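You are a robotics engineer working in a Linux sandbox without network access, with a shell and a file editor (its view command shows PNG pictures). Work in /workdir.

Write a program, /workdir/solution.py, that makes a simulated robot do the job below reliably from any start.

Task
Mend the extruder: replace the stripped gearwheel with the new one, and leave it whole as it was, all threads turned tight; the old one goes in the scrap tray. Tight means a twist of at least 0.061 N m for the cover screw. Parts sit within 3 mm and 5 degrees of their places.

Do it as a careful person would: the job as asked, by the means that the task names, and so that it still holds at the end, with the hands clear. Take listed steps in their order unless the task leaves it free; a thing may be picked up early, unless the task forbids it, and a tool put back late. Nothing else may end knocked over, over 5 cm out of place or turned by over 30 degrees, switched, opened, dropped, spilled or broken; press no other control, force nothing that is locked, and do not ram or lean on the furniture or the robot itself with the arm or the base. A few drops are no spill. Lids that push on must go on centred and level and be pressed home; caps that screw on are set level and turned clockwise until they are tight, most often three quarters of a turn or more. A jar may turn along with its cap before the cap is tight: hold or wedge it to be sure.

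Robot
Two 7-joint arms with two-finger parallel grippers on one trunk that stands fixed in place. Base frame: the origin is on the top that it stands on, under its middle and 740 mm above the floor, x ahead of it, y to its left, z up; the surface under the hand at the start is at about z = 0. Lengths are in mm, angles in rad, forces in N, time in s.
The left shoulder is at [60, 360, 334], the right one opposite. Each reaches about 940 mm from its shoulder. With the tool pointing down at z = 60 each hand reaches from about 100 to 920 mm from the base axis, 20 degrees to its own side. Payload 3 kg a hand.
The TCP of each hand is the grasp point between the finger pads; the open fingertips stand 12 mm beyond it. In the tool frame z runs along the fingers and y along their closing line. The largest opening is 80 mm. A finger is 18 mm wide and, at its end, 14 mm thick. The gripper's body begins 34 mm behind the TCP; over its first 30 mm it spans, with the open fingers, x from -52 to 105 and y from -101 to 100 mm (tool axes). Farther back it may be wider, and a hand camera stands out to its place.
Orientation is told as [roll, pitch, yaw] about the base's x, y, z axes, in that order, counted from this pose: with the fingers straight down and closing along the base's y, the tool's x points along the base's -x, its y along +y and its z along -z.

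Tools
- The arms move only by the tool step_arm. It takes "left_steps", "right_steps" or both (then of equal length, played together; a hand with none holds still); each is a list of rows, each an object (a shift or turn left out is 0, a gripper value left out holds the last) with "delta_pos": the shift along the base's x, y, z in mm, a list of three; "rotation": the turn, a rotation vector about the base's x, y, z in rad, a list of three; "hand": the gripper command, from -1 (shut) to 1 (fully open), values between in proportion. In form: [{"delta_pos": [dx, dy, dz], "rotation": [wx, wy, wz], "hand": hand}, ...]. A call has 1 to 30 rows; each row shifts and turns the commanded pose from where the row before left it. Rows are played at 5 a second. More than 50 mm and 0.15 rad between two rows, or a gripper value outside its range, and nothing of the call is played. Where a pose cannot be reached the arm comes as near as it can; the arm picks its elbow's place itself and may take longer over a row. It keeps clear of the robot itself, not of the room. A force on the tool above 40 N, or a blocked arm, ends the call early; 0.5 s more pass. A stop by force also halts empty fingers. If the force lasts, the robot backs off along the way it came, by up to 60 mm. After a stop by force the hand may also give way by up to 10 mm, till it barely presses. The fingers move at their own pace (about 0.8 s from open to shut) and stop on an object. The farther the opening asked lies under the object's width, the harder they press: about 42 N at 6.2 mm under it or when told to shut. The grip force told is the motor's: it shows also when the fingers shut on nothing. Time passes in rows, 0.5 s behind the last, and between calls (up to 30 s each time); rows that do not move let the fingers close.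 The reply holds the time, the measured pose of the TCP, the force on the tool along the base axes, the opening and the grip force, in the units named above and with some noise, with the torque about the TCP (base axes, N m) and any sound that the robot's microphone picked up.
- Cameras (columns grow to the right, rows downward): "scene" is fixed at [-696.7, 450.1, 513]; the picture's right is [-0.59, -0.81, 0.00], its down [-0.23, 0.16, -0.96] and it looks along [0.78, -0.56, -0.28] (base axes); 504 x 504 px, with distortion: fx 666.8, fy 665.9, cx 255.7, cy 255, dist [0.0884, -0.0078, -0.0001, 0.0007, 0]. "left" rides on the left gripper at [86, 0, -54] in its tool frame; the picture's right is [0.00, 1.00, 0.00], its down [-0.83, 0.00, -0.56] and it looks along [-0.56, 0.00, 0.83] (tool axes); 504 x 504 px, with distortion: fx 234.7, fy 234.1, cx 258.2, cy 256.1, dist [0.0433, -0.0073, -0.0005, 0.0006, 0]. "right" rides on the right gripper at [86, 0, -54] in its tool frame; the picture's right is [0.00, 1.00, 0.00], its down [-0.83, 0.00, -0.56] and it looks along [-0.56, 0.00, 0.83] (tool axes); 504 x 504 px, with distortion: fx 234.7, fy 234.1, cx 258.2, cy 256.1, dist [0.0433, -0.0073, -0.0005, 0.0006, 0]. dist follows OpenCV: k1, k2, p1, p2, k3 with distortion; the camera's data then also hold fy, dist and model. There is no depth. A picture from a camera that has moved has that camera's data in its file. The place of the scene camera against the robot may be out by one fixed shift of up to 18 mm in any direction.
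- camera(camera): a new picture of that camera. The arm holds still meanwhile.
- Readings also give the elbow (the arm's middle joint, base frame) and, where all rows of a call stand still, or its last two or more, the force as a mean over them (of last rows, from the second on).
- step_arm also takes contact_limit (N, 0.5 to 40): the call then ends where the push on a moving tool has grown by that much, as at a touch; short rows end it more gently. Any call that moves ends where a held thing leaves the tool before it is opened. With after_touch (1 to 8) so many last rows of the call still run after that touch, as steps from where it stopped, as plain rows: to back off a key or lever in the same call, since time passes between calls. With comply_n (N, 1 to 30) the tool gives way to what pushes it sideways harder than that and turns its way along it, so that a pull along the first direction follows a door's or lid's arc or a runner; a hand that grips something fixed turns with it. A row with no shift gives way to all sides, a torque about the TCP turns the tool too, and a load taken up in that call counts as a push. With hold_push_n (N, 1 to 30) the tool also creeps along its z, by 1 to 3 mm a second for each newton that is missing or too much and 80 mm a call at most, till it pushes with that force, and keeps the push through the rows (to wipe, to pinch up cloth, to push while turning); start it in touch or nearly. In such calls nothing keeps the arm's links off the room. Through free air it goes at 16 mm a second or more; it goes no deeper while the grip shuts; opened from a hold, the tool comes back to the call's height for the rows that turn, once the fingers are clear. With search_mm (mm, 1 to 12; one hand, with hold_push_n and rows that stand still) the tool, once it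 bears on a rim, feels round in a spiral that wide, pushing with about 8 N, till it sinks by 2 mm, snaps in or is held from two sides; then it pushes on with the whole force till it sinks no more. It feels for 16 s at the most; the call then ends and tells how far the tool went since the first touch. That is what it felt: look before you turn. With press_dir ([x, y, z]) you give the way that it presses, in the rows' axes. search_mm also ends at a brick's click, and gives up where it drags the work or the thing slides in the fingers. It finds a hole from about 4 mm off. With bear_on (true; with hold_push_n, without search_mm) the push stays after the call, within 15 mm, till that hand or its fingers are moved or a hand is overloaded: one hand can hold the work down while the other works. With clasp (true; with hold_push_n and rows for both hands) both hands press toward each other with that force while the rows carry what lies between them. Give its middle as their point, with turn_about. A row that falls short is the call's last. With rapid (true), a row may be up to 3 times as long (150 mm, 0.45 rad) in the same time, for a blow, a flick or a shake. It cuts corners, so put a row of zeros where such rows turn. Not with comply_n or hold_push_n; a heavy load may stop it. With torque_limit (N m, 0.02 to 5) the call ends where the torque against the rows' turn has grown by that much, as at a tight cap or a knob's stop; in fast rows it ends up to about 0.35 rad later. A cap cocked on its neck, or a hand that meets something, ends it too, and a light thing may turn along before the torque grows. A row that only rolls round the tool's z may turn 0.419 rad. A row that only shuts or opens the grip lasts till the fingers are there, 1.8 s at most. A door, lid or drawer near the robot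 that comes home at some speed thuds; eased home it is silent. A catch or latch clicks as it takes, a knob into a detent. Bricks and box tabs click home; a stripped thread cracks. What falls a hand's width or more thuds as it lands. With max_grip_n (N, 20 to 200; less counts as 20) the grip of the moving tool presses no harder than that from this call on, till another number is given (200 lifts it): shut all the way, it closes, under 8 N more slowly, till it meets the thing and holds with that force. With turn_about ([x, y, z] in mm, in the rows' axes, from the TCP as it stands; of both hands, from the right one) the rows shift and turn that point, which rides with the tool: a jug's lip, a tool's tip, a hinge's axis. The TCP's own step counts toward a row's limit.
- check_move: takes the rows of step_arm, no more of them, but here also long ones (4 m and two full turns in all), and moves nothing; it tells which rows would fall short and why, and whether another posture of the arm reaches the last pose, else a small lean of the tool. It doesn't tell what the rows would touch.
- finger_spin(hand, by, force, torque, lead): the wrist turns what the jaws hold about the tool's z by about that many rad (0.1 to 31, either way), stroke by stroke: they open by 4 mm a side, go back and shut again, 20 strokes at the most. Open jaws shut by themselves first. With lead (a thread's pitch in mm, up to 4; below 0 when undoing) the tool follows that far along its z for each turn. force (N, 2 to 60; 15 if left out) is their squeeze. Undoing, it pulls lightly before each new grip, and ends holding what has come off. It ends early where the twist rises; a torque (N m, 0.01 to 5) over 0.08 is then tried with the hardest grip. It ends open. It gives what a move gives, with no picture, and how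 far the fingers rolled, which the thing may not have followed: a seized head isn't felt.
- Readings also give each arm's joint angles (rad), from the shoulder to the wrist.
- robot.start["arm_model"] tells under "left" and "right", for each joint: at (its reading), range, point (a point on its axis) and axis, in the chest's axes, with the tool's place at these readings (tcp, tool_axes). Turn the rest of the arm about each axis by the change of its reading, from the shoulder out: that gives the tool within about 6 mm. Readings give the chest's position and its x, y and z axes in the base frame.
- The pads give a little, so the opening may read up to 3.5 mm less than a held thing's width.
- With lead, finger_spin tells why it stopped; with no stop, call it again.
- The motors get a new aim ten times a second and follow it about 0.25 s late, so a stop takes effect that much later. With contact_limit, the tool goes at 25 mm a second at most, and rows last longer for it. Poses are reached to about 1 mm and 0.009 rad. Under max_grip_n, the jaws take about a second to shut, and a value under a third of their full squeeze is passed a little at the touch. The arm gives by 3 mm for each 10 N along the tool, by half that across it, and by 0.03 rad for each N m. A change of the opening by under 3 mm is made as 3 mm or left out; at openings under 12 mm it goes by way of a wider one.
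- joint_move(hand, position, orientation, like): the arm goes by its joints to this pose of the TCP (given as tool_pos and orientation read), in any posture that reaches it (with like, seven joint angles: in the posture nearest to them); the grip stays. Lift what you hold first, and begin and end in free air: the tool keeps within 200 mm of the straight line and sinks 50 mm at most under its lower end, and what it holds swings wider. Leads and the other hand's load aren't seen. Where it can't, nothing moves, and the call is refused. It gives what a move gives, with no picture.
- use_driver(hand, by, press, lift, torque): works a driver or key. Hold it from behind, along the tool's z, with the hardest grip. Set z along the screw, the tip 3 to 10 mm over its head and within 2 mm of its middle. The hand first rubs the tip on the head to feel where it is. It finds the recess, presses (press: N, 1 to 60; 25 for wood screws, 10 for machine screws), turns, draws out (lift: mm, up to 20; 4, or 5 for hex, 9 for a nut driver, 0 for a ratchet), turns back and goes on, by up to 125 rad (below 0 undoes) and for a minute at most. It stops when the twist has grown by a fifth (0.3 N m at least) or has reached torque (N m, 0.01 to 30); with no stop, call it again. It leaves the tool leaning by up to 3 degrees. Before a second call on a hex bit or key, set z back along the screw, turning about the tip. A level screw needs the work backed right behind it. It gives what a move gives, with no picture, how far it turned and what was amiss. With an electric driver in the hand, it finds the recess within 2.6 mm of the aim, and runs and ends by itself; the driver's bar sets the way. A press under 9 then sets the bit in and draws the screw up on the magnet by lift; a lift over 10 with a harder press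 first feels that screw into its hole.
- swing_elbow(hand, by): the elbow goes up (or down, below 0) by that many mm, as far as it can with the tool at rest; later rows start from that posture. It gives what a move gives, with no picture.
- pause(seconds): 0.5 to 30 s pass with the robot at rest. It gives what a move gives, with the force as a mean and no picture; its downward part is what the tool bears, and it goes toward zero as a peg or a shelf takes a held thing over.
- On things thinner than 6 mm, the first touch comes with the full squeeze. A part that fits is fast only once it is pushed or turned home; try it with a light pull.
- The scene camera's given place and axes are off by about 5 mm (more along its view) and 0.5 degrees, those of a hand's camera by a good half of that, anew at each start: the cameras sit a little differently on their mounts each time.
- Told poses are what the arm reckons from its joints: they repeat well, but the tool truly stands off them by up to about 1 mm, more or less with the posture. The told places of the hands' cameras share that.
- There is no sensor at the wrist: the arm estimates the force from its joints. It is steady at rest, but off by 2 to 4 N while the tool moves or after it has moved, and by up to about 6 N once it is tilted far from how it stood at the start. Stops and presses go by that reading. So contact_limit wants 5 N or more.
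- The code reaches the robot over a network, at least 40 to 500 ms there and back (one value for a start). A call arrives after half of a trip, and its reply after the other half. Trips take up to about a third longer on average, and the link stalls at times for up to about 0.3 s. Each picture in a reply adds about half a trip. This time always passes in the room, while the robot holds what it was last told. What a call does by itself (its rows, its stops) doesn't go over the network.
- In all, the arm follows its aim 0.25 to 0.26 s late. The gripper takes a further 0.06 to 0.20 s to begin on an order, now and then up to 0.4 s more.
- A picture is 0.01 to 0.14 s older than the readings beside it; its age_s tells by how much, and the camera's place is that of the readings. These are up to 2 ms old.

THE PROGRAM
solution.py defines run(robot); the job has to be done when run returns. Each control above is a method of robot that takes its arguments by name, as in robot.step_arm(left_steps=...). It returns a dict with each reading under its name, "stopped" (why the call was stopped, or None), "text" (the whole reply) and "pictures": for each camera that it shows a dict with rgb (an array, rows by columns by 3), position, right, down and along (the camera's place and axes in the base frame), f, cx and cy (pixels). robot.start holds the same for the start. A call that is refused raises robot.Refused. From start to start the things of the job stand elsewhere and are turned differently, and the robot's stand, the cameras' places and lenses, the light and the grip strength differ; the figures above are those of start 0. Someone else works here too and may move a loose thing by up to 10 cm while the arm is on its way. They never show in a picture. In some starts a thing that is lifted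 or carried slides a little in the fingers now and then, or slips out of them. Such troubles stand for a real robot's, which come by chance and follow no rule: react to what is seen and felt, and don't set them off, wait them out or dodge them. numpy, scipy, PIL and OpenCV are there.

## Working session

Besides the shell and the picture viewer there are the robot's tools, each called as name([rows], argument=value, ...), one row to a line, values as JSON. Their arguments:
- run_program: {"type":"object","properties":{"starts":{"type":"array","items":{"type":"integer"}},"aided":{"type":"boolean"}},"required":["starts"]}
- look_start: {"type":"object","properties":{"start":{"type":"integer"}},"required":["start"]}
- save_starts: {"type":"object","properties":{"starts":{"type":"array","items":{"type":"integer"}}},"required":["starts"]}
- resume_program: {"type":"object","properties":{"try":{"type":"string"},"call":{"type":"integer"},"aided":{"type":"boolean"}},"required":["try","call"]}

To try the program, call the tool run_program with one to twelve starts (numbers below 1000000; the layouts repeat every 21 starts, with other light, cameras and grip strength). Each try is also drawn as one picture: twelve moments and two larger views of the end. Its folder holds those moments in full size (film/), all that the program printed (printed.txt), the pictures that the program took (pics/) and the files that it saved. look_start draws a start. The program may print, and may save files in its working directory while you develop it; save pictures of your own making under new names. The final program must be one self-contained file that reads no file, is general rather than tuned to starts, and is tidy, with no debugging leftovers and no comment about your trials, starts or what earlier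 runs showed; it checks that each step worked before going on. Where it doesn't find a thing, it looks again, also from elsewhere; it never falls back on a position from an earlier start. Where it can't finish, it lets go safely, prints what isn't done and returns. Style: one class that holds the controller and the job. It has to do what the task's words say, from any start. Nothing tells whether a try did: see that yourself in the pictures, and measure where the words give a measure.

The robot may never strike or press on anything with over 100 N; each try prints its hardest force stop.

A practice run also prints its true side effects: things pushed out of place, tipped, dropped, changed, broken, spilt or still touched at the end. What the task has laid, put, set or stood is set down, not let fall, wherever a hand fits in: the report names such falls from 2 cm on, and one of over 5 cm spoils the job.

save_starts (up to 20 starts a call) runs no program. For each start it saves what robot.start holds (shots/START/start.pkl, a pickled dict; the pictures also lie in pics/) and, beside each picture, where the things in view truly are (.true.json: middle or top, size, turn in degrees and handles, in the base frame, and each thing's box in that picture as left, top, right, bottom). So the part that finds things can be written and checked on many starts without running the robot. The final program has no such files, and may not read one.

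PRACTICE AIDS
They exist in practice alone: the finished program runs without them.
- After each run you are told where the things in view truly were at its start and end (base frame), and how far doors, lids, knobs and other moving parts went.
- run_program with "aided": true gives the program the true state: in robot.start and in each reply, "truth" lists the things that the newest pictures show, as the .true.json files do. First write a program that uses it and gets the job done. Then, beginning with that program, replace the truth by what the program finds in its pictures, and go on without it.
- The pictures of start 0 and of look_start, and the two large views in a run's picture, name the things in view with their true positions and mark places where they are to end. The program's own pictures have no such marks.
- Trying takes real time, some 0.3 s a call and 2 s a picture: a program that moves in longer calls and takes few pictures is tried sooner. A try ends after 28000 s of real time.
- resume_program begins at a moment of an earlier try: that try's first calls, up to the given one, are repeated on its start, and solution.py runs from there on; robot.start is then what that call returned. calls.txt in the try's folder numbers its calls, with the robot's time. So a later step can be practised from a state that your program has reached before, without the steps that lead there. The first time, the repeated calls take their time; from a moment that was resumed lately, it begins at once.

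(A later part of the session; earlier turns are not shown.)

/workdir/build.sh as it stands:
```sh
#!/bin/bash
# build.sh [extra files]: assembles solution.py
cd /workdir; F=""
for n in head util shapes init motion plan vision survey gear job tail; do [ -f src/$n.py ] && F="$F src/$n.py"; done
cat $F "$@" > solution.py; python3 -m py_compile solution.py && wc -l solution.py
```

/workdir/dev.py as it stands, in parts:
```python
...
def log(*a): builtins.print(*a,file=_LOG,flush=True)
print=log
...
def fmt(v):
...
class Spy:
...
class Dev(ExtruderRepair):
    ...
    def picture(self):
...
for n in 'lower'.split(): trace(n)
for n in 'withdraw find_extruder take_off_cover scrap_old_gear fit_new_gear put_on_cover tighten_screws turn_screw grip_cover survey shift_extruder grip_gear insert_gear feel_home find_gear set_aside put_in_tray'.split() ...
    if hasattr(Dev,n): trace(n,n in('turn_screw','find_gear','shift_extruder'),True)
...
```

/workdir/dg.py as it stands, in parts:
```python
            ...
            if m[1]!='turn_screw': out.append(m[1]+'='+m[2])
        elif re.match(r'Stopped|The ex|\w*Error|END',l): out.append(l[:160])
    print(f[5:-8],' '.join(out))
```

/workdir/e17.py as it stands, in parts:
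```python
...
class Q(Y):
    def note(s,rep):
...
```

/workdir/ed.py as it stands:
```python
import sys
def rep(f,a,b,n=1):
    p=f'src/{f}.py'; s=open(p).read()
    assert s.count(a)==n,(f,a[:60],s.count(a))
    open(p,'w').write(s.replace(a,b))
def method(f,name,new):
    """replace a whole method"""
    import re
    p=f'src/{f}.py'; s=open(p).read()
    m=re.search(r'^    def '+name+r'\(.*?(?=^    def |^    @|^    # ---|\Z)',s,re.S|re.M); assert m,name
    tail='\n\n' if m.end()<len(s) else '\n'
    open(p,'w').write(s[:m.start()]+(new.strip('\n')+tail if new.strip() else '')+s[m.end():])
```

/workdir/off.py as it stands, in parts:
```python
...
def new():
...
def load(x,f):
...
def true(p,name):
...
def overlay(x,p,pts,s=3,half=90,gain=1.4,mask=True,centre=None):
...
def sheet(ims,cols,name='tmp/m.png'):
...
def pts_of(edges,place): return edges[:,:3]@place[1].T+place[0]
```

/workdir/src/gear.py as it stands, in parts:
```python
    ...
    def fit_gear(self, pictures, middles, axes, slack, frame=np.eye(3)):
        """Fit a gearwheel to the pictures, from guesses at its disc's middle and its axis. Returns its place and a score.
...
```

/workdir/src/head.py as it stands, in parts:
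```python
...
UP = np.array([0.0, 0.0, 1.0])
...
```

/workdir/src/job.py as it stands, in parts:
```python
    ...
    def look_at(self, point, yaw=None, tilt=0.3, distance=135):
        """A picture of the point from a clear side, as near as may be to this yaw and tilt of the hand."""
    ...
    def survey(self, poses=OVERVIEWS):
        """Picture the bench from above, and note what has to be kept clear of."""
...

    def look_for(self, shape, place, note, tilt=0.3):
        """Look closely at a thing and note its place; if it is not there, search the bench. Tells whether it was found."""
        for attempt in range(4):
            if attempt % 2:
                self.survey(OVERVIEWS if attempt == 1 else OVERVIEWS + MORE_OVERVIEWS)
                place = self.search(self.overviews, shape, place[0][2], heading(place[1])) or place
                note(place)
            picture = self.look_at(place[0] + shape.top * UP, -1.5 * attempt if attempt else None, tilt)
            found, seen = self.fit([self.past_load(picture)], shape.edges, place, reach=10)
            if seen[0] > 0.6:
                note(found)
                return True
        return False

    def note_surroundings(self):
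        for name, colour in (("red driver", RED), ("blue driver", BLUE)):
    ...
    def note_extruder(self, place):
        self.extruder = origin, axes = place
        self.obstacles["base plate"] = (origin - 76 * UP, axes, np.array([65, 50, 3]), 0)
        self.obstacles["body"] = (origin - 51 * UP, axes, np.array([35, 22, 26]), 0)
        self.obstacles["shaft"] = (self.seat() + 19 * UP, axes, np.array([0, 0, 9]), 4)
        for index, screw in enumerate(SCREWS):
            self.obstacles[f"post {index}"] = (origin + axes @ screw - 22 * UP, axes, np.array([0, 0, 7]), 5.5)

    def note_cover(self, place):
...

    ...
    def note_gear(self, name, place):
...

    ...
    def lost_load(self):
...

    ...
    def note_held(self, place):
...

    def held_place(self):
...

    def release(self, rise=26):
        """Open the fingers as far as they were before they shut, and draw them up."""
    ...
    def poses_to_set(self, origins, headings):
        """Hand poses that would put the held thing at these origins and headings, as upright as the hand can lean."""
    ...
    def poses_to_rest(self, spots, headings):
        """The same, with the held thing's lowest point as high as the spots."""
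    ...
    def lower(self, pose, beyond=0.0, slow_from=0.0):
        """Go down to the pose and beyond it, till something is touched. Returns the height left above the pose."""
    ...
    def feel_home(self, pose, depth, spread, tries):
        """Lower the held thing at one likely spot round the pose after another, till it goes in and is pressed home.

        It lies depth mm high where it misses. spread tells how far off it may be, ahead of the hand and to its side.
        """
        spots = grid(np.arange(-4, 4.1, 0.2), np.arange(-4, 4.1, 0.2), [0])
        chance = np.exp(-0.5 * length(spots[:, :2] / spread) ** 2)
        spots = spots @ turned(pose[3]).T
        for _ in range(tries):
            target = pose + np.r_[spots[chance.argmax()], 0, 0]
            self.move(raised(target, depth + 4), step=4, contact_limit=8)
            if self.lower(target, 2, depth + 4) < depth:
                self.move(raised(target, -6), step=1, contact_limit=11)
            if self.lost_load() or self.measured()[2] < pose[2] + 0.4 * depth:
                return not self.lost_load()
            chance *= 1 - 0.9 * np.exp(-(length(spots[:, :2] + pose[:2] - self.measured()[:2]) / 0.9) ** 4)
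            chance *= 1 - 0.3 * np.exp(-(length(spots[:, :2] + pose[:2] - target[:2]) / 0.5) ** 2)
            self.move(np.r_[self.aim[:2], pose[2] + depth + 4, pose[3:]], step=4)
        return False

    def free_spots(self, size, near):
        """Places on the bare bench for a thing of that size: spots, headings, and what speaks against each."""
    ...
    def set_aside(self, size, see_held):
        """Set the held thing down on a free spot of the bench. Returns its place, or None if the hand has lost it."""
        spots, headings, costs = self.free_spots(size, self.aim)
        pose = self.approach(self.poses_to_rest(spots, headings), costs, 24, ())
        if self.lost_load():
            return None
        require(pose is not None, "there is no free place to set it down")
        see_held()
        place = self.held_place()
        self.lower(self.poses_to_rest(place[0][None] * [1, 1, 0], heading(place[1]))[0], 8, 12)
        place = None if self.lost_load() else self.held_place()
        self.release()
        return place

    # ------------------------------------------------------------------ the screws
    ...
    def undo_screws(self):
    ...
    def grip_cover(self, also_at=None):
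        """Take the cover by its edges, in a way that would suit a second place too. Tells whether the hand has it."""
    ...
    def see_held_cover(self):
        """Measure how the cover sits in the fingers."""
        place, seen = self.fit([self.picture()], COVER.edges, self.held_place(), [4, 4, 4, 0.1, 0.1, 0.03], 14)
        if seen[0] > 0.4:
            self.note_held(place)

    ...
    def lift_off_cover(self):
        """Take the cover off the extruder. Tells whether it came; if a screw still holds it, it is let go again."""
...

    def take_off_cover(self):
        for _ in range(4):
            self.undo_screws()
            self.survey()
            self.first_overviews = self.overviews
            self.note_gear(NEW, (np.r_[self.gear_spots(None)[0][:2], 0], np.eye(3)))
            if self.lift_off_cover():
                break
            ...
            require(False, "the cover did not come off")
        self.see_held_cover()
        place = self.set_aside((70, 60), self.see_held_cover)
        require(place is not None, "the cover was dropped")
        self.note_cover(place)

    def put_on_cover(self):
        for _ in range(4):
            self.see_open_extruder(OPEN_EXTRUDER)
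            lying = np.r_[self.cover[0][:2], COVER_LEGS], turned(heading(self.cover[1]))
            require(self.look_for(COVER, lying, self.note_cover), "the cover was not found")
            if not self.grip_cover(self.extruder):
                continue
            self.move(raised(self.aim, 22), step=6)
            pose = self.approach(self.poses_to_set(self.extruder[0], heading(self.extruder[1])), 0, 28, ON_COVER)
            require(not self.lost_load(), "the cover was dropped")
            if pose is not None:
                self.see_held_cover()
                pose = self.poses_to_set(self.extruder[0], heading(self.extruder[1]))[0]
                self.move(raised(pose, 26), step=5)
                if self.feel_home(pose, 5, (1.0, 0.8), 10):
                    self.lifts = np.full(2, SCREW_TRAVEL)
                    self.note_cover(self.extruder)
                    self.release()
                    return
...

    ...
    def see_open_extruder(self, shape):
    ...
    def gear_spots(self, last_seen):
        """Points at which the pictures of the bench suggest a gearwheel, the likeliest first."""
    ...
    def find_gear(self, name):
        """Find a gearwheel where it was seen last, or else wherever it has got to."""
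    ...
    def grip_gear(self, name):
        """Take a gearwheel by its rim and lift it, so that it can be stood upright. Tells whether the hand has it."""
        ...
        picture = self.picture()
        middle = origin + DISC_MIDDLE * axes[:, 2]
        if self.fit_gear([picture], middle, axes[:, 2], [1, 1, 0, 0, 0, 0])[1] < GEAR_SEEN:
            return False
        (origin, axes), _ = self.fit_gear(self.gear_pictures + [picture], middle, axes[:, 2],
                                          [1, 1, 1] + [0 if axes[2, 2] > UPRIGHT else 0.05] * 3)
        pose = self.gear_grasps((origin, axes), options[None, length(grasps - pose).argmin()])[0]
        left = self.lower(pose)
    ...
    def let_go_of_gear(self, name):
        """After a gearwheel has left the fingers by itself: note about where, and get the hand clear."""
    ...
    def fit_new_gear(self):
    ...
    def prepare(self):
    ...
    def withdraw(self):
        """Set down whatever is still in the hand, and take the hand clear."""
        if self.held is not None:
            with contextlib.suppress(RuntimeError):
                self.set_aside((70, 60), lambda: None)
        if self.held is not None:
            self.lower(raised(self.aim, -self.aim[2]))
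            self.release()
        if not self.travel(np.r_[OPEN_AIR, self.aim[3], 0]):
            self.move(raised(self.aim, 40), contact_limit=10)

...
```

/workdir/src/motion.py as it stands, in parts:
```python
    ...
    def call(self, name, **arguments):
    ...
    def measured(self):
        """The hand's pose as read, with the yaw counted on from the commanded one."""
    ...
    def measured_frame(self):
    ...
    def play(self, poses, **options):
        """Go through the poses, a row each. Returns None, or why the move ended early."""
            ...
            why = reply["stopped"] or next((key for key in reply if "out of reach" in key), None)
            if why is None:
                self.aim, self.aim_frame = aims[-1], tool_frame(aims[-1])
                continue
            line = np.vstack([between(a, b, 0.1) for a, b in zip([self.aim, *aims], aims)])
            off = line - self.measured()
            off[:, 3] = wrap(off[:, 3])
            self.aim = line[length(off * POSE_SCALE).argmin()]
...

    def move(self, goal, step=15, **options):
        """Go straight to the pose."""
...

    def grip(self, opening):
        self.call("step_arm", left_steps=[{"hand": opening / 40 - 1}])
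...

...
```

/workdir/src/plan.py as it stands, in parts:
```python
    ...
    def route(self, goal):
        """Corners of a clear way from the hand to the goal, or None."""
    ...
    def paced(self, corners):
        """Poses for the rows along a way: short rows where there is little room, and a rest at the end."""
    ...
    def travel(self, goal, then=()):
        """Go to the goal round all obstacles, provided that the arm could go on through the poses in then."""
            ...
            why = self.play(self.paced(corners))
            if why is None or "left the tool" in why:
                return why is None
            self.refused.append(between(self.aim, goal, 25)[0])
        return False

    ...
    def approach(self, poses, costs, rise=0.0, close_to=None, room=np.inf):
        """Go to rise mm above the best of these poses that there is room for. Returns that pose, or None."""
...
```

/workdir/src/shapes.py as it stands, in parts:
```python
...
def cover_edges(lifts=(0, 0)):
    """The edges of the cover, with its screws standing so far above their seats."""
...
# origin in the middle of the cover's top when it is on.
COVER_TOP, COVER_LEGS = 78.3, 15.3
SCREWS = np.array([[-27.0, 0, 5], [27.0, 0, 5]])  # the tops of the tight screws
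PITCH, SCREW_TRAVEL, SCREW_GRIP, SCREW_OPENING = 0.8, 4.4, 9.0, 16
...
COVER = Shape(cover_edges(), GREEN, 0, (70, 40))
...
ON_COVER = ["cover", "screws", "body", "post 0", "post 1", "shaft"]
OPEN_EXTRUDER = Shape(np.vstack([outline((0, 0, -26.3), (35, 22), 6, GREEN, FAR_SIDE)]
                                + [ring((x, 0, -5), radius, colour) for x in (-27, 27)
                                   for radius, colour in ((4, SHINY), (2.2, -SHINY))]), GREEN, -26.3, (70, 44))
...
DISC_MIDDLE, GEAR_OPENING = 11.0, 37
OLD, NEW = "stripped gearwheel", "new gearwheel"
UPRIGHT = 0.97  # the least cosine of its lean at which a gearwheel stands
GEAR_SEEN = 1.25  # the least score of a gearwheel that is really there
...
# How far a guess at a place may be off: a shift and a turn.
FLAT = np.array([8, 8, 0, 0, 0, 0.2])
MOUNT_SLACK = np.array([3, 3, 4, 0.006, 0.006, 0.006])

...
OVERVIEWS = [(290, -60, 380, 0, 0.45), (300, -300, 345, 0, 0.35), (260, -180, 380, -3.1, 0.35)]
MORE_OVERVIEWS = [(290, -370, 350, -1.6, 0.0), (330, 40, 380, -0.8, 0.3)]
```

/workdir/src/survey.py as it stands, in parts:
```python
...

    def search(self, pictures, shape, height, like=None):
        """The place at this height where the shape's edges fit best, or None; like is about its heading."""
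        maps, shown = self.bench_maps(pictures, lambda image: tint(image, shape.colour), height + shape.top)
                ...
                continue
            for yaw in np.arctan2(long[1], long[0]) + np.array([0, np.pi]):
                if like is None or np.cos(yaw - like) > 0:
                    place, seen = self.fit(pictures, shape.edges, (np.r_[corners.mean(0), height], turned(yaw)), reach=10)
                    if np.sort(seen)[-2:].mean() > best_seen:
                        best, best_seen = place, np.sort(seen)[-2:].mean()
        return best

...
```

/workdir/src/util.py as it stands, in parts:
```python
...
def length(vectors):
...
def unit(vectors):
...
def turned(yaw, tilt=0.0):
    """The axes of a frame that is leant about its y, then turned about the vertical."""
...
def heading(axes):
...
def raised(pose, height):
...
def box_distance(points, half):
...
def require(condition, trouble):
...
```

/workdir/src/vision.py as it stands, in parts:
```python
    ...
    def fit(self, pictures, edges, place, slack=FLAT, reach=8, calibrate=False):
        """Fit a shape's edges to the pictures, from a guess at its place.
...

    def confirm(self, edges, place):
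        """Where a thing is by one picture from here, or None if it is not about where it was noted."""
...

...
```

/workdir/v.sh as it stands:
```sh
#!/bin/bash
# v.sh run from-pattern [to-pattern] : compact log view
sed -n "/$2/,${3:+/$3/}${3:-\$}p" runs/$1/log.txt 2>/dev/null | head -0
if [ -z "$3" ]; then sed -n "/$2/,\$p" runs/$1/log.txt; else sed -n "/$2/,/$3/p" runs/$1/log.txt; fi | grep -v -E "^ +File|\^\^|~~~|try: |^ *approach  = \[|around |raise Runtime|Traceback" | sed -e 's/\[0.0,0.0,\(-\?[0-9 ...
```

```bash
cd /workdir && cat > e21.py <<'E'
exec(open('off.py').read())
def ld(f):
    x=new(); p,d=pickle.load(open(f,'rb')); x.mount=d['mount']; x.mount_slack=np.zeros(6); x.balance=d['balance']; x.load=d['load']
    return x,load(x,f),d
ims=[]
x,P,d=ld(glob.glob('runs/030_start2/p047*')[0])
pl,seen=x.fit([P],cover_edges((0,0)),(np.array([132.7,-198.8,15.3]),turned(0.02)),reach=9); print(pl[0],seen,true(P,'extruder cover'))
ims.append(overlay(x,P,pts_of(COVER.edges,pl),s=1.6,half=160))
for f in ['runs/030_start2/p048*','runs/030_start17/p05[6-9]_see_held_c*']:
    x,P,d=ld(glob.glob(f)[-1]); tcp,fr=P['hand']; pl=(tcp+fr@d['held'][0],fr@d['held'][1])
    pl,seen=x.fit([P],COVER.edges,pl,[4,4,4,.1,.1,.03],14); print(pl[0],seen)
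    ims.append(overlay(x,P,pts_of(COVER.edges,pl),s=1.6,half=160))
sheet(ims,3)
E
python3 e21.py
```

```text
[ 132.53 -200.26   15.3 ] [0.71] {'name': 'extruder cover', 'centre': [132.0, -199.0, 8.0], 'size': [70.0, 40.0, 16.0], 'yaw': 2.0, 'tilt': 0, 'foot_top_z': [0.0, 16.0]}
[ 259.72 -376.23  107.65] [0.2]
[ 256.17 -203.93  106.82] [0.67]
```

View /workdir/tmp/m.png

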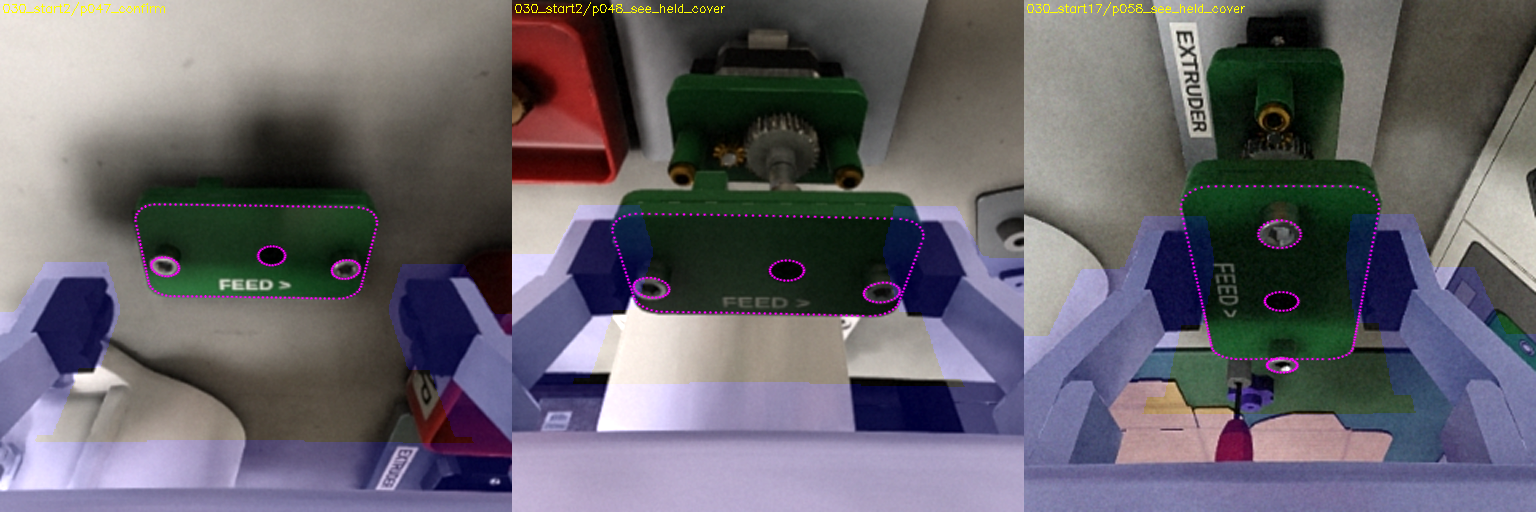

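```bash
cd /workdir && cat >> off.py <<'E'
def ld(f,x=None):
    x=x or new(); p,d=pickle.load(open(f,'rb')); x.mount=d['mount']; x.mount_slack=np.zeros(6); x.balance=d['balance']; x.load=d['load']
    return x,load(x,f),d
E
cat > e21.py <<'E'
exec(open('off.py').read())
for f in sorted(glob.glob('runs/0[23]*/p*_grip_gear.pkl')):
    if int(f[5:8])<27: continue
    n=int(f.split('/p')[1][:3]); fs=[glob.glob(f.split('/p')[0]+f'/p{k:03d}_*')[0] for k in (n-2,n-1,n)]
    x=new(); L=[ld(g,x) for g in fs]; P=[l[1] for l in L]; d=L[2][2]
    tcp=P[2]['hand'][0]
    T=min([t for t in d['truth'] if 'gearwheel' in t['name']],key=lambda t:length(np.array(t['centre'])-tcp))
    if T['tilt']>3: continue
    c=np.array(T['centre']); H=turned(d['yaw']); out=''
    mid=c-[0,0,5]
    (o,a),s=x.fit_gear(P,mid+[.5,.5,.5],UP,[1,1,1,0,0,0]); out+=f' free {((o+16*UP-c)@H).round(1)}'
    (o,a),s=x.fit_gear(P,mid+[.5,.5,0],UP,[1,1,0,0,0,0]); out+=f' snap {((o+16*UP-c)@H)[:2].round(1)}'
    for i in range(3):
        (o,a),s=x.fit_gear(P[i:i+1],mid+[.5,.5,0],UP,[1,1,0,0,0,0]); out+=f' |{((o+16*UP-c)@H)[0]:.1f} ({s:.1f})'
    print(f[5:16],n,int(c[2]-16),out)
E
python3 e21.py
```

```text
028_start1/ 28 46  free [0.9 0.2 0.4] snap [1.1 0.2] |0.9 (1.7) |1.0 (1.7) |1.6 (1.7)
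028_start1/ 37 0  free [-0.2 -0.2  0. ] snap [-0.2 -0.2] |-0.3 (1.7) |0.0 (2.6) |0.0 (2.1)
028_start1/ 44 0  free [ 0.1 -1.1  0.2] snap [ 0.1 -1.1] |-0.0 (1.7) |0.2 (2.5) |0.3 (2.1)
028_start1/ 51 0  free [ 0.  -0.1  0.3] snap [ 0.1 -0.1] |-0.4 (1.6) |0.1 (2.4) |0.4 (2.2)
028_start6/ 28 46  free [-0.5 -0.5  0.4] snap [-0.4 -0.5] |-0.8 (1.8) |-0.7 (1.7) |-0.0 (1.7)
030_start13 22 46  free [0.6 0.6 0.1] snap [0.6 0.6] |0.6 (1.6) |0.5 (1.7) |0.7 (1.5)
030_start13 31 4  free [-0.6 -0.7  0.4] snap [-0.4 -0.8] |-0.4 (2.1) |-0.4 (2.0) |-0.5 (2.0)
030_start17 22 46  free [-0.  -0.1 -0.5] snap [-0.3 -0.2] |-0.0 (1.3) |-0.6 (1.6) |-0.5 (1.5)
030_start17 36 10  free [ 0.5 -0.3 -0.2] snap [ 0.3 -0.4] |0.4 (1.7) |0.2 (1.9) |0.1 (1.7)
030_start17 44 0  free [-0.1 -0.2  0.3] snap [-0.1 -0.3] |-0.4 (1.1) |-0.1 (2.4) |0.5 (1.6)
030_start17 48 0  free [ 0.1 -0.3  0.2] snap [ 0.1 -0.3] |0.4 (1.6) |0.1 (2.2) |0.3 (1.6)
030_start2/ 29 46  free [0.2 0.8 0.7] snap [0.4 0.9] |0.4 (1.5) |0.1 (1.5) |0.8 (1.7)
030_start2/ 38 0  free [-0.4  0.6  0.6] snap [-0.4  0.6] |-0.8 (1.8) |-0.5 (1.9) |0.4 (2.1)
030_start9/ 22 46  free [-0.8  0.2  0.1] snap [-0.7  0.2] |-0.7 (1.4) |-0.6 (1.5) |-0.6 (1.6)
030_start9/ 31 0  free [-0.3 -0.1  0.6] snap [-0.4 -0.1] |-0.7 (1.3) |-0.6 (2.4) |0.4 (1.8)
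```

```bash
cd /workdir && cat > e21.py <<'E'
exec(open('off.py').read())
for f in sorted(glob.glob('runs/0[23]*/p*_sight_held_gear.pkl')):
    if int(f[5:8])<28: continue
    x,P,d=ld(f); tcp,fr=P['hand']
    if tcp[2]<80: continue
    o,a=d['held']; T=min([t for t in d['truth'] if 'gearwheel' in t['name']],key=lambda t:length(np.array(t['centre'])-tcp))
    print(f[5:22],'held centre',(o+16*a[:,2]).round(1),'axis',a[:,2].round(3),'true',((np.array(T['centre'])-tcp)@fr).round(1),T['tilt'],np.round(d['left_orientation'],3))
E
python3 e21.py; W=150 ./v.sh 030_start17 '> fit_new_gear' '> put_on_cover' | grep -E "^(approach|lower)" | sed -n '6,12p'
```

```text
028_start1/p054_s held centre [0.  0.  4.4] axis [-0.01 -0.01 -1.  ] true [0.2 0.6 6.3] 1 [-0.   -0.01 -1.67]
030_start13/p034_ held centre [0.2 0.1 5.3] axis [ 0.11 -0.   -0.99] true [-0.5 -1.   6.1] 1 [ 0.    0.11 -1.59]
030_start17/p039_ held centre [-1.1 -0.1  4.1] axis [-0.19  0.   -0.98] true [-0.2  0.4  3.5] 2 [-0.   -0.21 -1.58]
030_start17/p051_ held centre [-0.8  0.   5.2] axis [ 0.15 -0.   -0.99] true [-0.6  0.7  5.1] 3 [ 0.    0.14 -1.58]
030_start2/p041_s held centre [ 0.2 -0.   4.4] axis [-0.03 -0.   -1.  ] true [-0.5  0.4  5.4] 1 [-0.   -0.02 -1.17]
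030_start9/p034_s held centre [-0.4 -0.   5.4] axis [ 0.21  0.   -0.98] true [-0.7 -0.1  5.9] 1 [ 0.    0.21 -1.58]
lower ([253.39,-207.81,65.85,-1.59,-0.2] 2 11) = 7.15 
lower ([253.58,-208.41,65.85,-1.59,-0.2] 2 11) = 7.15 
lower ([253.19,-207.41,65.85,-1.59,-0.2] 2 11) = 6.95 
lower ([253.98,-208.62,65.85,-1.59,-0.2] 2 11) = 6.25 
lower ([149.48,-100.46,19.63,-3.15,-0.36] 8 12) = -0.13 
lower ([147.89,-99.94,21.34,-1.4,0.2]) = -0.34 
lower ([253.71,-209.8,67.31,-1.58,0.15] 2 11) = -0.11 
```

```bash
cd /workdir && cat > e21.py <<'E'
import re,sys,numpy as np
for r in sys.argv[1:]:
    L=open(f'runs/{r}/log.txt').read().split('\n'); out=[]
    for a,b in zip(L,L[1:]):
        m=re.search(r'approach += (\[.*?\])',a); n=re.search(r'pic(\d+).* (\[[-\d.,]*\]) w=',b)
        if m and n:
            d=np.array(eval(n[2]))-np.array(eval(m[1])); out.append(f'{n[1]}:{d[0]:.1f},{d[1]:.1f}')
    print(r,' '.join(out))
E
python3 e21.py 030_start17 030_start2 030_start9
```

```text
030_start17 4:-0.6,-0.3 5:-0.2,-0.3 6:-0.0,-0.2 7:-0.1,-0.3 8:0.1,-0.2 10:-0.0,-0.2 12:-1.0,0.1 16:-0.2,-0.6 18:-0.3,-0.1 19:-0.1,-0.5 20:-0.3,-0.1 21:0.2,0.2 22:-0.1,0.1 24:-0.1,-0.3 26:-0.0,0.1 27:0.0,-0.5 28:-0.5,0.3 29:0.8,1.3 30:0.3,1.6 34:0.9,1.3 35:0.7,0.8 36:0.7,1.6 38:0.7,1.3 40:0.7,1.6 41:0.9,1.4 42:0.5,1.1 43:0.9,1.3 44:0.4,1.5 45:0.5,1.2 46:0.9,2.0 47:0.6,1.9 48:0.2,1.3 50:0.5,1.4 52:0.8,1.5 53:0.9,1.1 54:0.6,1.4 55:-0.0,1.6 56:0.2,1.5 57:1.1,1.3 58:0.6,0.9 60:0.7,1.3 62:0.6,1.4 65:-0.1,0.1 66:0.1,0.9 67:-0.4,0.6
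030_start2 9:0.0,0.4 10:0.6,-0.2 11:-0.1,0.0 12:0.1,-0.0 13:-0.5,-0.5 14:0.1,-0.1 15:0.4,0.3 17:-0.1,0.0 19:0.4,0.2 23:-0.2,0.2 25:-0.2,-0.2 26:-0.1,-0.2 27:0.4,-0.2 28:-0.3,-0.1 29:0.0,-0.4 31:-0.2,-0.0 33:-0.2,-0.7 34:-0.1,0.0 35:0.2,0.2 36:-0.0,-0.4 37:0.3,-0.1 38:0.3,0.1 40:-0.1,0.3 42:0.1,-0.0 43:-0.1,0.0 44:-0.1,0.1 45:-0.6,-0.5 46:0.1,0.3 47:-0.5,-0.1 48:0.3,-0.4 50:0.6,-0.1 52:0.2,-0.5 55:-0.7,-0.2 56:-0.7,0.4 57:-0.7,0.2
030_start9 4:-0.6,-0.5 5:-0.2,-0.9 6:-0.5,-0.1 7:0.1,-0.6 8:-0.0,-0.3 10:0.3,-0.2 12:-0.5,-0.3 16:0.5,0.1 18:-0.1,-0.2 19:0.4,-0.2 20:-0.1,-0.1 21:0.2,0.3 22:0.0,-0.4 24:-0.1,-0.2 26:-0.1,-0.4 27:0.3,-0.1 28:-0.4,-0.5 29:0.2,0.1 30:0.1,0.1 31:-0.2,-0.6 33:0.0,0.0 35:-0.1,0.5 36:-0.6,-0.2 37:0.1,0.0 38:-0.2,-0.4 39:0.1,-0.3 40:0.2,-0.3 41:0.6,-0.1 43:0.1,-0.0 45:-0.2,-0.2 49:-0.0,0.2
```

```bash
cd /workdir && sed -n '/pic28 /,/pic29 /p' runs/030_start17/log.txt | cut -c1-150; grep -n "" runs/030_start17/calls.txt | sed -n '183,192p' | cut -c1-200; cat > e21.py <<'E'
exec(open('off.py').read())
for f in sorted(glob.glob('runs/0[23]*/p*_look_for.pkl')):
    if int(f[5:8])<28: continue
    n=int(f.split('/p')[1][:3]); g=glob.glob(f.split('/p')[0]+f'/p{n+1:03d}_*')
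    if not g or not('confirm' in g[0] or 'grip_cover' in g[0]): continue
    x,P,d=ld(f); _,Q,_=ld(g[0],x); T=true(Q,'extruder cover')
    if T['centre'][2]>20: continue
    pl,seen=x.fit([P,Q],COVER.edges,(np.r_[T['centre'][:2],15.3],turned(np.radians(T['yaw']))),[8,8,3,.03,.03,.2]); print(f[5:20],fmt(pl) if 0 else pl[0],pl[1][:,2],seen,T['centre'],T['foot_top_z'])
E
python3 e21.py
```

```text
  pic28 call 180 t=318.6 [248.2,-195.3,110.0,-4.2,-0.0] w=37.1
  fit  = (<[253.8,-204.4,78.3] [0.0,0.0,-89.9]> [0.81]) 
  > find_gear call 180 t=318.6 (new gearwheel)
    joint_move t=321.0 [1.087, -0.312, -2.637]
    approach  = [189.25,-279.11,201.72,-4.2,0.6] 
    pic29 call 184 t=323.2 [190.1,-277.8,200.1,-4.2,0.59] w=37.1
183:183 323.2 s step_arm
184:184 323.4 s camera
185:185 326.0 s step_arm
186:186 328.0 s joint_move
187:187 328.2 s check_move
188:188 331.3 s step_arm
189:189 331.4 s camera
190:190 336.7 s check_move
191:191 343.4 s step_arm
192:192 344.7 s step_arm
028_start1/p059 [ 131.27 -160.11   15.88] [0.01 0.01 1.  ] [0.99 0.83] [131.0, -160.0, 8.0] [0.0, 16.0]
030_start13/p03 [ 108.45 -198.11   15.59] [-0.01 -0.    1.  ] [0.84 0.81] [108.0, -198.0, 8.0] [0.0, 16.0]
030_start17/p05 [  99.87 -196.79   15.7 ] [-0.02 -0.01  1.  ] [0.88 0.78] [100.0, -197.0, 8.0] [0.0, 16.0]
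030_start2/p046 [ 132.36 -198.9    16.29] [-0.    0.01  1.  ] [0.88 0.81] [132.0, -199.0, 8.0] [0.0, 16.0]
030_start9/p039 [  59.57 -198.32   16.13] [-0. -0.  1.] [0.98 0.82] [60.0, -198.0, 8.0] [0.0, 16.0]
```

```bash
cd /workdir && cat > e22.py <<'E'
from ed import *
rep('motion','''            return False
        return True''','''            return False
        self.aim, self.aim_frame = self.measured(), self.measured_frame()
        return True''')
rep('motion','''    def grip(self, opening):''','''    def settle(self):
        """After a move through free air: follow any drift of the arm's own aim from the one reckoned here."""
        self.aim = self.aim + 0.4 * (self.measured() - self.aim) * [1, 1, 1, 0, 0]

    def grip(self, opening):''')
rep('plan','''            if why is None or "left the tool" in why:
                return why is None
''','''            if why is None:
                self.settle()
                return True
            if self.lost_load():
                return False
''')
rep('shapes','COVER_TOP, COVER_LEGS = 78.3, 15.3','COVER_TOP, COVER_LEGS = 78.3, 16.0')
rep('shapes','''FLAT = np.array([8, 8, 0, 0, 0, 0.2])
''','''FLAT, LOOSE = np.array([[8, 8, 0, 0, 0, 0.2], [8, 8, 8, 0.2, 0.2, 0.2]])
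''')
rep('job','''            self.move(raised(target, depth + 4), step=4, contact_limit=8)
            if self.lower(target, 2, depth + 4) < depth:
                self.move(raised(target, -6), step=1, contact_limit=11)
''','''            if not self.move(raised(target, depth + 4), step=4, contact_limit=8):
                self.settle()
            if self.lower(target, 2, depth + 4) < depth - 1.2:
                self.move(raised(target, -6), step=1, contact_limit=10)
''')
rep('job','''        place = None if self.lost_load() else self.held_place()
        self.release()
        return place
''','''        if self.lost_load():
            return None
        place = self.held_place()
        self.release()
        return place
''')
rep('job','''        if seen[0] > 0.4:
            self.note_held(place)''','''        if seen[0] > 0.15:
            self.note_held(place)''')
rep('job','''        middle = origin + DISC_MIDDLE * axes[:, 2]
        if self.fit_gear([picture], middle, axes[:, 2], [1, 1, 0, 0, 0, 0])[1] < GEAR_SEEN:
            return False
        (origin, axes), _ = self.fit_gear(self.gear_pictures + [picture], middle, axes[:, 2],
                                          [1, 1, 1] + [0 if axes[2, 2] > UPRIGHT else 0.05] * 3)
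''','''        middle, level = origin + DISC_MIDDLE * axes[:, 2], axes[2, 2] > 0.996
        axis = UP if level else axes[:, 2]
        if self.fit_gear([picture], middle, axis, [1, 1, 0, 0, 0, 0])[1] < 0.8 * GEAR_SEEN:
            return False
        (origin, axes), _ = self.fit_gear(self.gear_pictures + [picture], middle, axis, [1, 1, 1] + [0 if level else 0.05] * 3)
''')
rep('vision','''    def confirm(self''','''    def fit_either_way(self, pictures, edges, place, slack=FLAT, reach=10):
        """The better of the fits from this place and from half a turn on."""
        return max((self.fit(pictures, edges, (place[0], place[1] @ turned(yaw)), slack, reach) for yaw in (0, np.pi)),
                   key=lambda fit: fit[1].sum())

    def confirm(self''')
rep('job','''                origin, axes = place
                pictures = [self.look_at(origin, yaw, tilt) for yaw, tilt in ((-4.6, 0), (-3, 0), (-1.6, 0), (0, 0), (-0.4, 0.5))]
                fits = [self.fit(pictures, COVER.edges, (origin, axes @ turned(yaw)), reach=16) for yaw in (0, np.pi)]
                place, seen = max(fits, key=lambda fit: fit[1].sum())
''','''                pictures = [self.look_at(place[0], yaw, tilt) for yaw, tilt in ((-4.6, 0), (-3, 0), (-1.6, 0), (0, 0), (-0.4, 0.5))]
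                place, seen = self.fit_either_way(pictures, COVER.edges, place, reach=16)
''')
rep('survey','''    def search(self, pictures, shape, height, like=None):
        """The place at this height where the shape's edges fit best, or None; like is about its heading."""''','''    def search(self, pictures, shape, height, slack=FLAT):
        """The place at this height where the shape's edges fit best, or None."""''')
rep('survey','''            for yaw in np.arctan2(long[1], long[0]) + np.array([0, np.pi]):
                if like is None or np.cos(yaw - like) > 0:
                    place, seen = self.fit(pictures, shape.edges, (np.r_[corners.mean(0), height], turned(yaw)), reach=10)
                    if np.sort(seen)[-2:].mean() > best_seen:
                        best, best_seen = place, np.sort(seen)[-2:].mean()
''','''            guess = np.r_[corners.mean(0), height], turned(np.arctan2(long[1], long[0]))
            place, seen = self.fit_either_way(pictures, shape.edges, guess, slack)
            if np.sort(seen)[-2:].mean() > best_seen:
                best, best_seen = place, np.sort(seen)[-2:].mean()
''')
rep('job','''                place = self.search(self.overviews, shape, place[0][2], heading(place[1])) or place
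                note(place)
''','''                origin, axes = self.search(self.overviews, shape, place[0][2]) or place
                place = origin, axes @ turned(np.pi * (axes[:, 0] @ place[1][:, 0] < 0))
                note(place)
''')
rep('job','''        self.see_held_cover()
        place = self.set_aside((70, 60), self.see_held_cover)
        require(place is not None, "the cover was dropped")
        self.note_cover(place)

''','''        self.lay_cover_aside()

''')
rep('job','''    def take_off_cover(self):''','''    def see_cover(self, place, slack):
        """Look from two sides for the loose cover about this place, and note how it lies. Tells whether it is there."""
        self.note_cover(place)
        pictures = [self.look_at(place[0])]
        pictures.append(self.look_at(place[0], self.aim[3] + (1.2 if self.aim[3] < -2 else -1.2), 0.1))
        place, seen = self.fit_either_way(pictures, COVER.edges, place, slack, 12)
        if seen.mean() > 0.6:
            self.note_cover(place)
        return seen.mean() > 0.6

    def find_cover(self):
        """Find the loose cover where it was set down, or else wherever it has got to."""
        if self.see_cover(self.cover, LOOSE):
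            return
        for poses in (OVERVIEWS, OVERVIEWS + MORE_OVERVIEWS):
            self.survey(poses)
            for height in (COVER_LEGS + 2, COVER_TOP + 5, 35, 62):
                place = self.search(self.overviews, COVER, height, LOOSE)
                if place is not None and self.see_cover(place, LOOSE):
                    return
        require(False, "the cover was not found lying upright")

    def pick_up_cover(self, also_at=None):
        for _ in range(4):
            self.find_cover()
            if self.grip_cover(also_at):
                return self.move(raised(self.aim, 28 if self.aim[2] > 25 else 20), step=6)
        require(False, "the cover could not be picked up")

    def lay_cover_aside(self):
        """Set the held cover down on a free spot; if it slips out of the fingers, fetch it again."""
        for _ in range(4):
            self.see_held_cover()
            place = self.set_aside((70, 60), self.see_held_cover)
            if place is not None:
                return self.note_cover((np.r_[place[0][:2], COVER_LEGS], turned(heading(place[1]))))
            origin, axes = self.held_place()
            self.release(15)
            over_body = box_distance((origin - self.extruder[0]) @ self.extruder[1] * [1, 1, 0], np.array([30, 18, 1])) < 0
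            self.note_cover((np.r_[origin[:2], COVER_TOP + 3 if over_body else COVER_LEGS], turned(heading(axes))))
            self.pick_up_cover()
        require(False, "the cover kept slipping out of the fingers")

    def take_off_cover(self):''')
method('job','put_on_cover','''
    def put_on_cover(self):
        for _ in range(4):
            self.see_open_extruder(OPEN_EXTRUDER)
            self.pick_up_cover(self.extruder)
            if self.approach(self.poses_to_set(self.extruder[0], heading(self.extruder[1])), 0, 28, ON_COVER) is not None:
                self.see_held_cover()
                pose = self.poses_to_set(self.extruder[0], heading(self.extruder[1]))[0]
                self.move(raised(pose, 26), step=5)
                if self.feel_home(pose, 5, (1.0, 0.8), 12):
                    self.lifts = np.full(2, SCREW_TRAVEL)
                    self.note_cover(self.extruder)
                    return self.release()
                self.move(raised(pose, 28), step=6)
            self.lay_cover_aside()
            self.fit_new_gear()
        require(False, "the cover did not go on")
''')
rep('job','''        if self.held is not None:
            with contextlib.suppress(RuntimeError):
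                self.set_aside((70, 60), lambda: None)
        if self.held is not None:
            self.lower(raised(self.aim, -self.aim[2]))
            self.release()
''','''        if self.held is not None:
            with contextlib.suppress(RuntimeError):
                self.set_aside((70, 60), lambda: None)
        if self.held is not None:
            if not self.lost_load():
                self.lower(raised(self.aim, 12 - self.aim[2]))
            self.release()
''')
E
python3 e22.py && sed -i "s/for n in 'withdraw /for n in 'find_cover withdraw /" dev.py && cat > x1.py <<'E'
def run(robot):
    x=Dev(Spy(robot)); rs=np.random.default_rng(int(abs(robot.start['left_tool_pos'][1])*10+robot.start['left_gripper_width']*10))
    def drop(frac):
        # carry toward a free spot, and open the fingers on the way
        spots,headings,costs=x.free_spots((70,60),x.aim)
        goal=raised(x.poses_to_rest(spots[:1],headings[:1])[0],24); goal[3]=x.aim[3]
        way=x.route(goal) or [goal]; poses=np.array(x.paced(way)); k=max(1,int(frac*len(poses)))
        x.play(poses[:k]); w=x.last_opening
        x.call('step_arm',left_steps=[{'hand':w/40-1}]); x.call('pause',seconds=1); x.call('step_arm',left_steps=[{'hand':-1}]) if 0 else None
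        log('DROP from',x.aim); x.held_width=999; x.picture()
    try:
        x.prepare()
        if x.extruder[0][1]>-180:
            x.undo_screws(); x.survey(); x.first_overviews=x.overviews
            x.note_gear(NEW,(np.r_[x.gear_spots(None)[0][:2],0],np.eye(3))); x.lift_off_cover()
            for frac in ([0.0,0.9,0.7,0.5,0.3] if x.extruder[0][0]>230 else [0.8,0.6,0.1,0.4,0.2]):
                drop(frac); x.lay_cover_aside(); x.pick_up_cover(x.extruder)
                x.approach(x.poses_to_set(x.extruder[0],heading(x.extruder[1])),0,28,ON_COVER)
        else:
            x.survey(); x.first_overviews=x.overviews
            x.note_gear(NEW,(np.r_[x.gear_spots(None)[0][:2],0],np.eye(3)))
            drops=0
            for _ in range(14):
                x.find_gear(NEW); up=x.gears[NEW][1][2,2]>UPRIGHT
                if up and drops==4: break
                if not x.grip_gear(NEW): continue
                if up:
                    to=x.aim+np.r_[unit(x.extruder[0][:2]-x.aim[:2])*rs.uniform(10,50),rs.uniform(25,60),0,0]
                    x.travel(to); x.move(x.aim+[0,0,0,0,rs.uniform(-.3,.3)])
                    x.call('step_arm',left_steps=[{'hand':37/40-1}]); x.call('pause',seconds=1); log('DROP from',x.aim); drops+=1
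                    x.let_go_of_gear(NEW)
                elif (place:=x.set_aside((50,50),x.see_held_gear)) is None: x.let_go_of_gear(NEW)
                else: x.note_gear(NEW,place)
    except Exception: log(traceback.format_exc())
    log('END',x.robot.n,x.robot.t)
E
./build.sh dev.py x1.py; sed -i "s/        elif re.match(r'Stopped|/        elif re.match(r'DROP|Stopped|/" dg.py
```

```text
1610 solution.py
```

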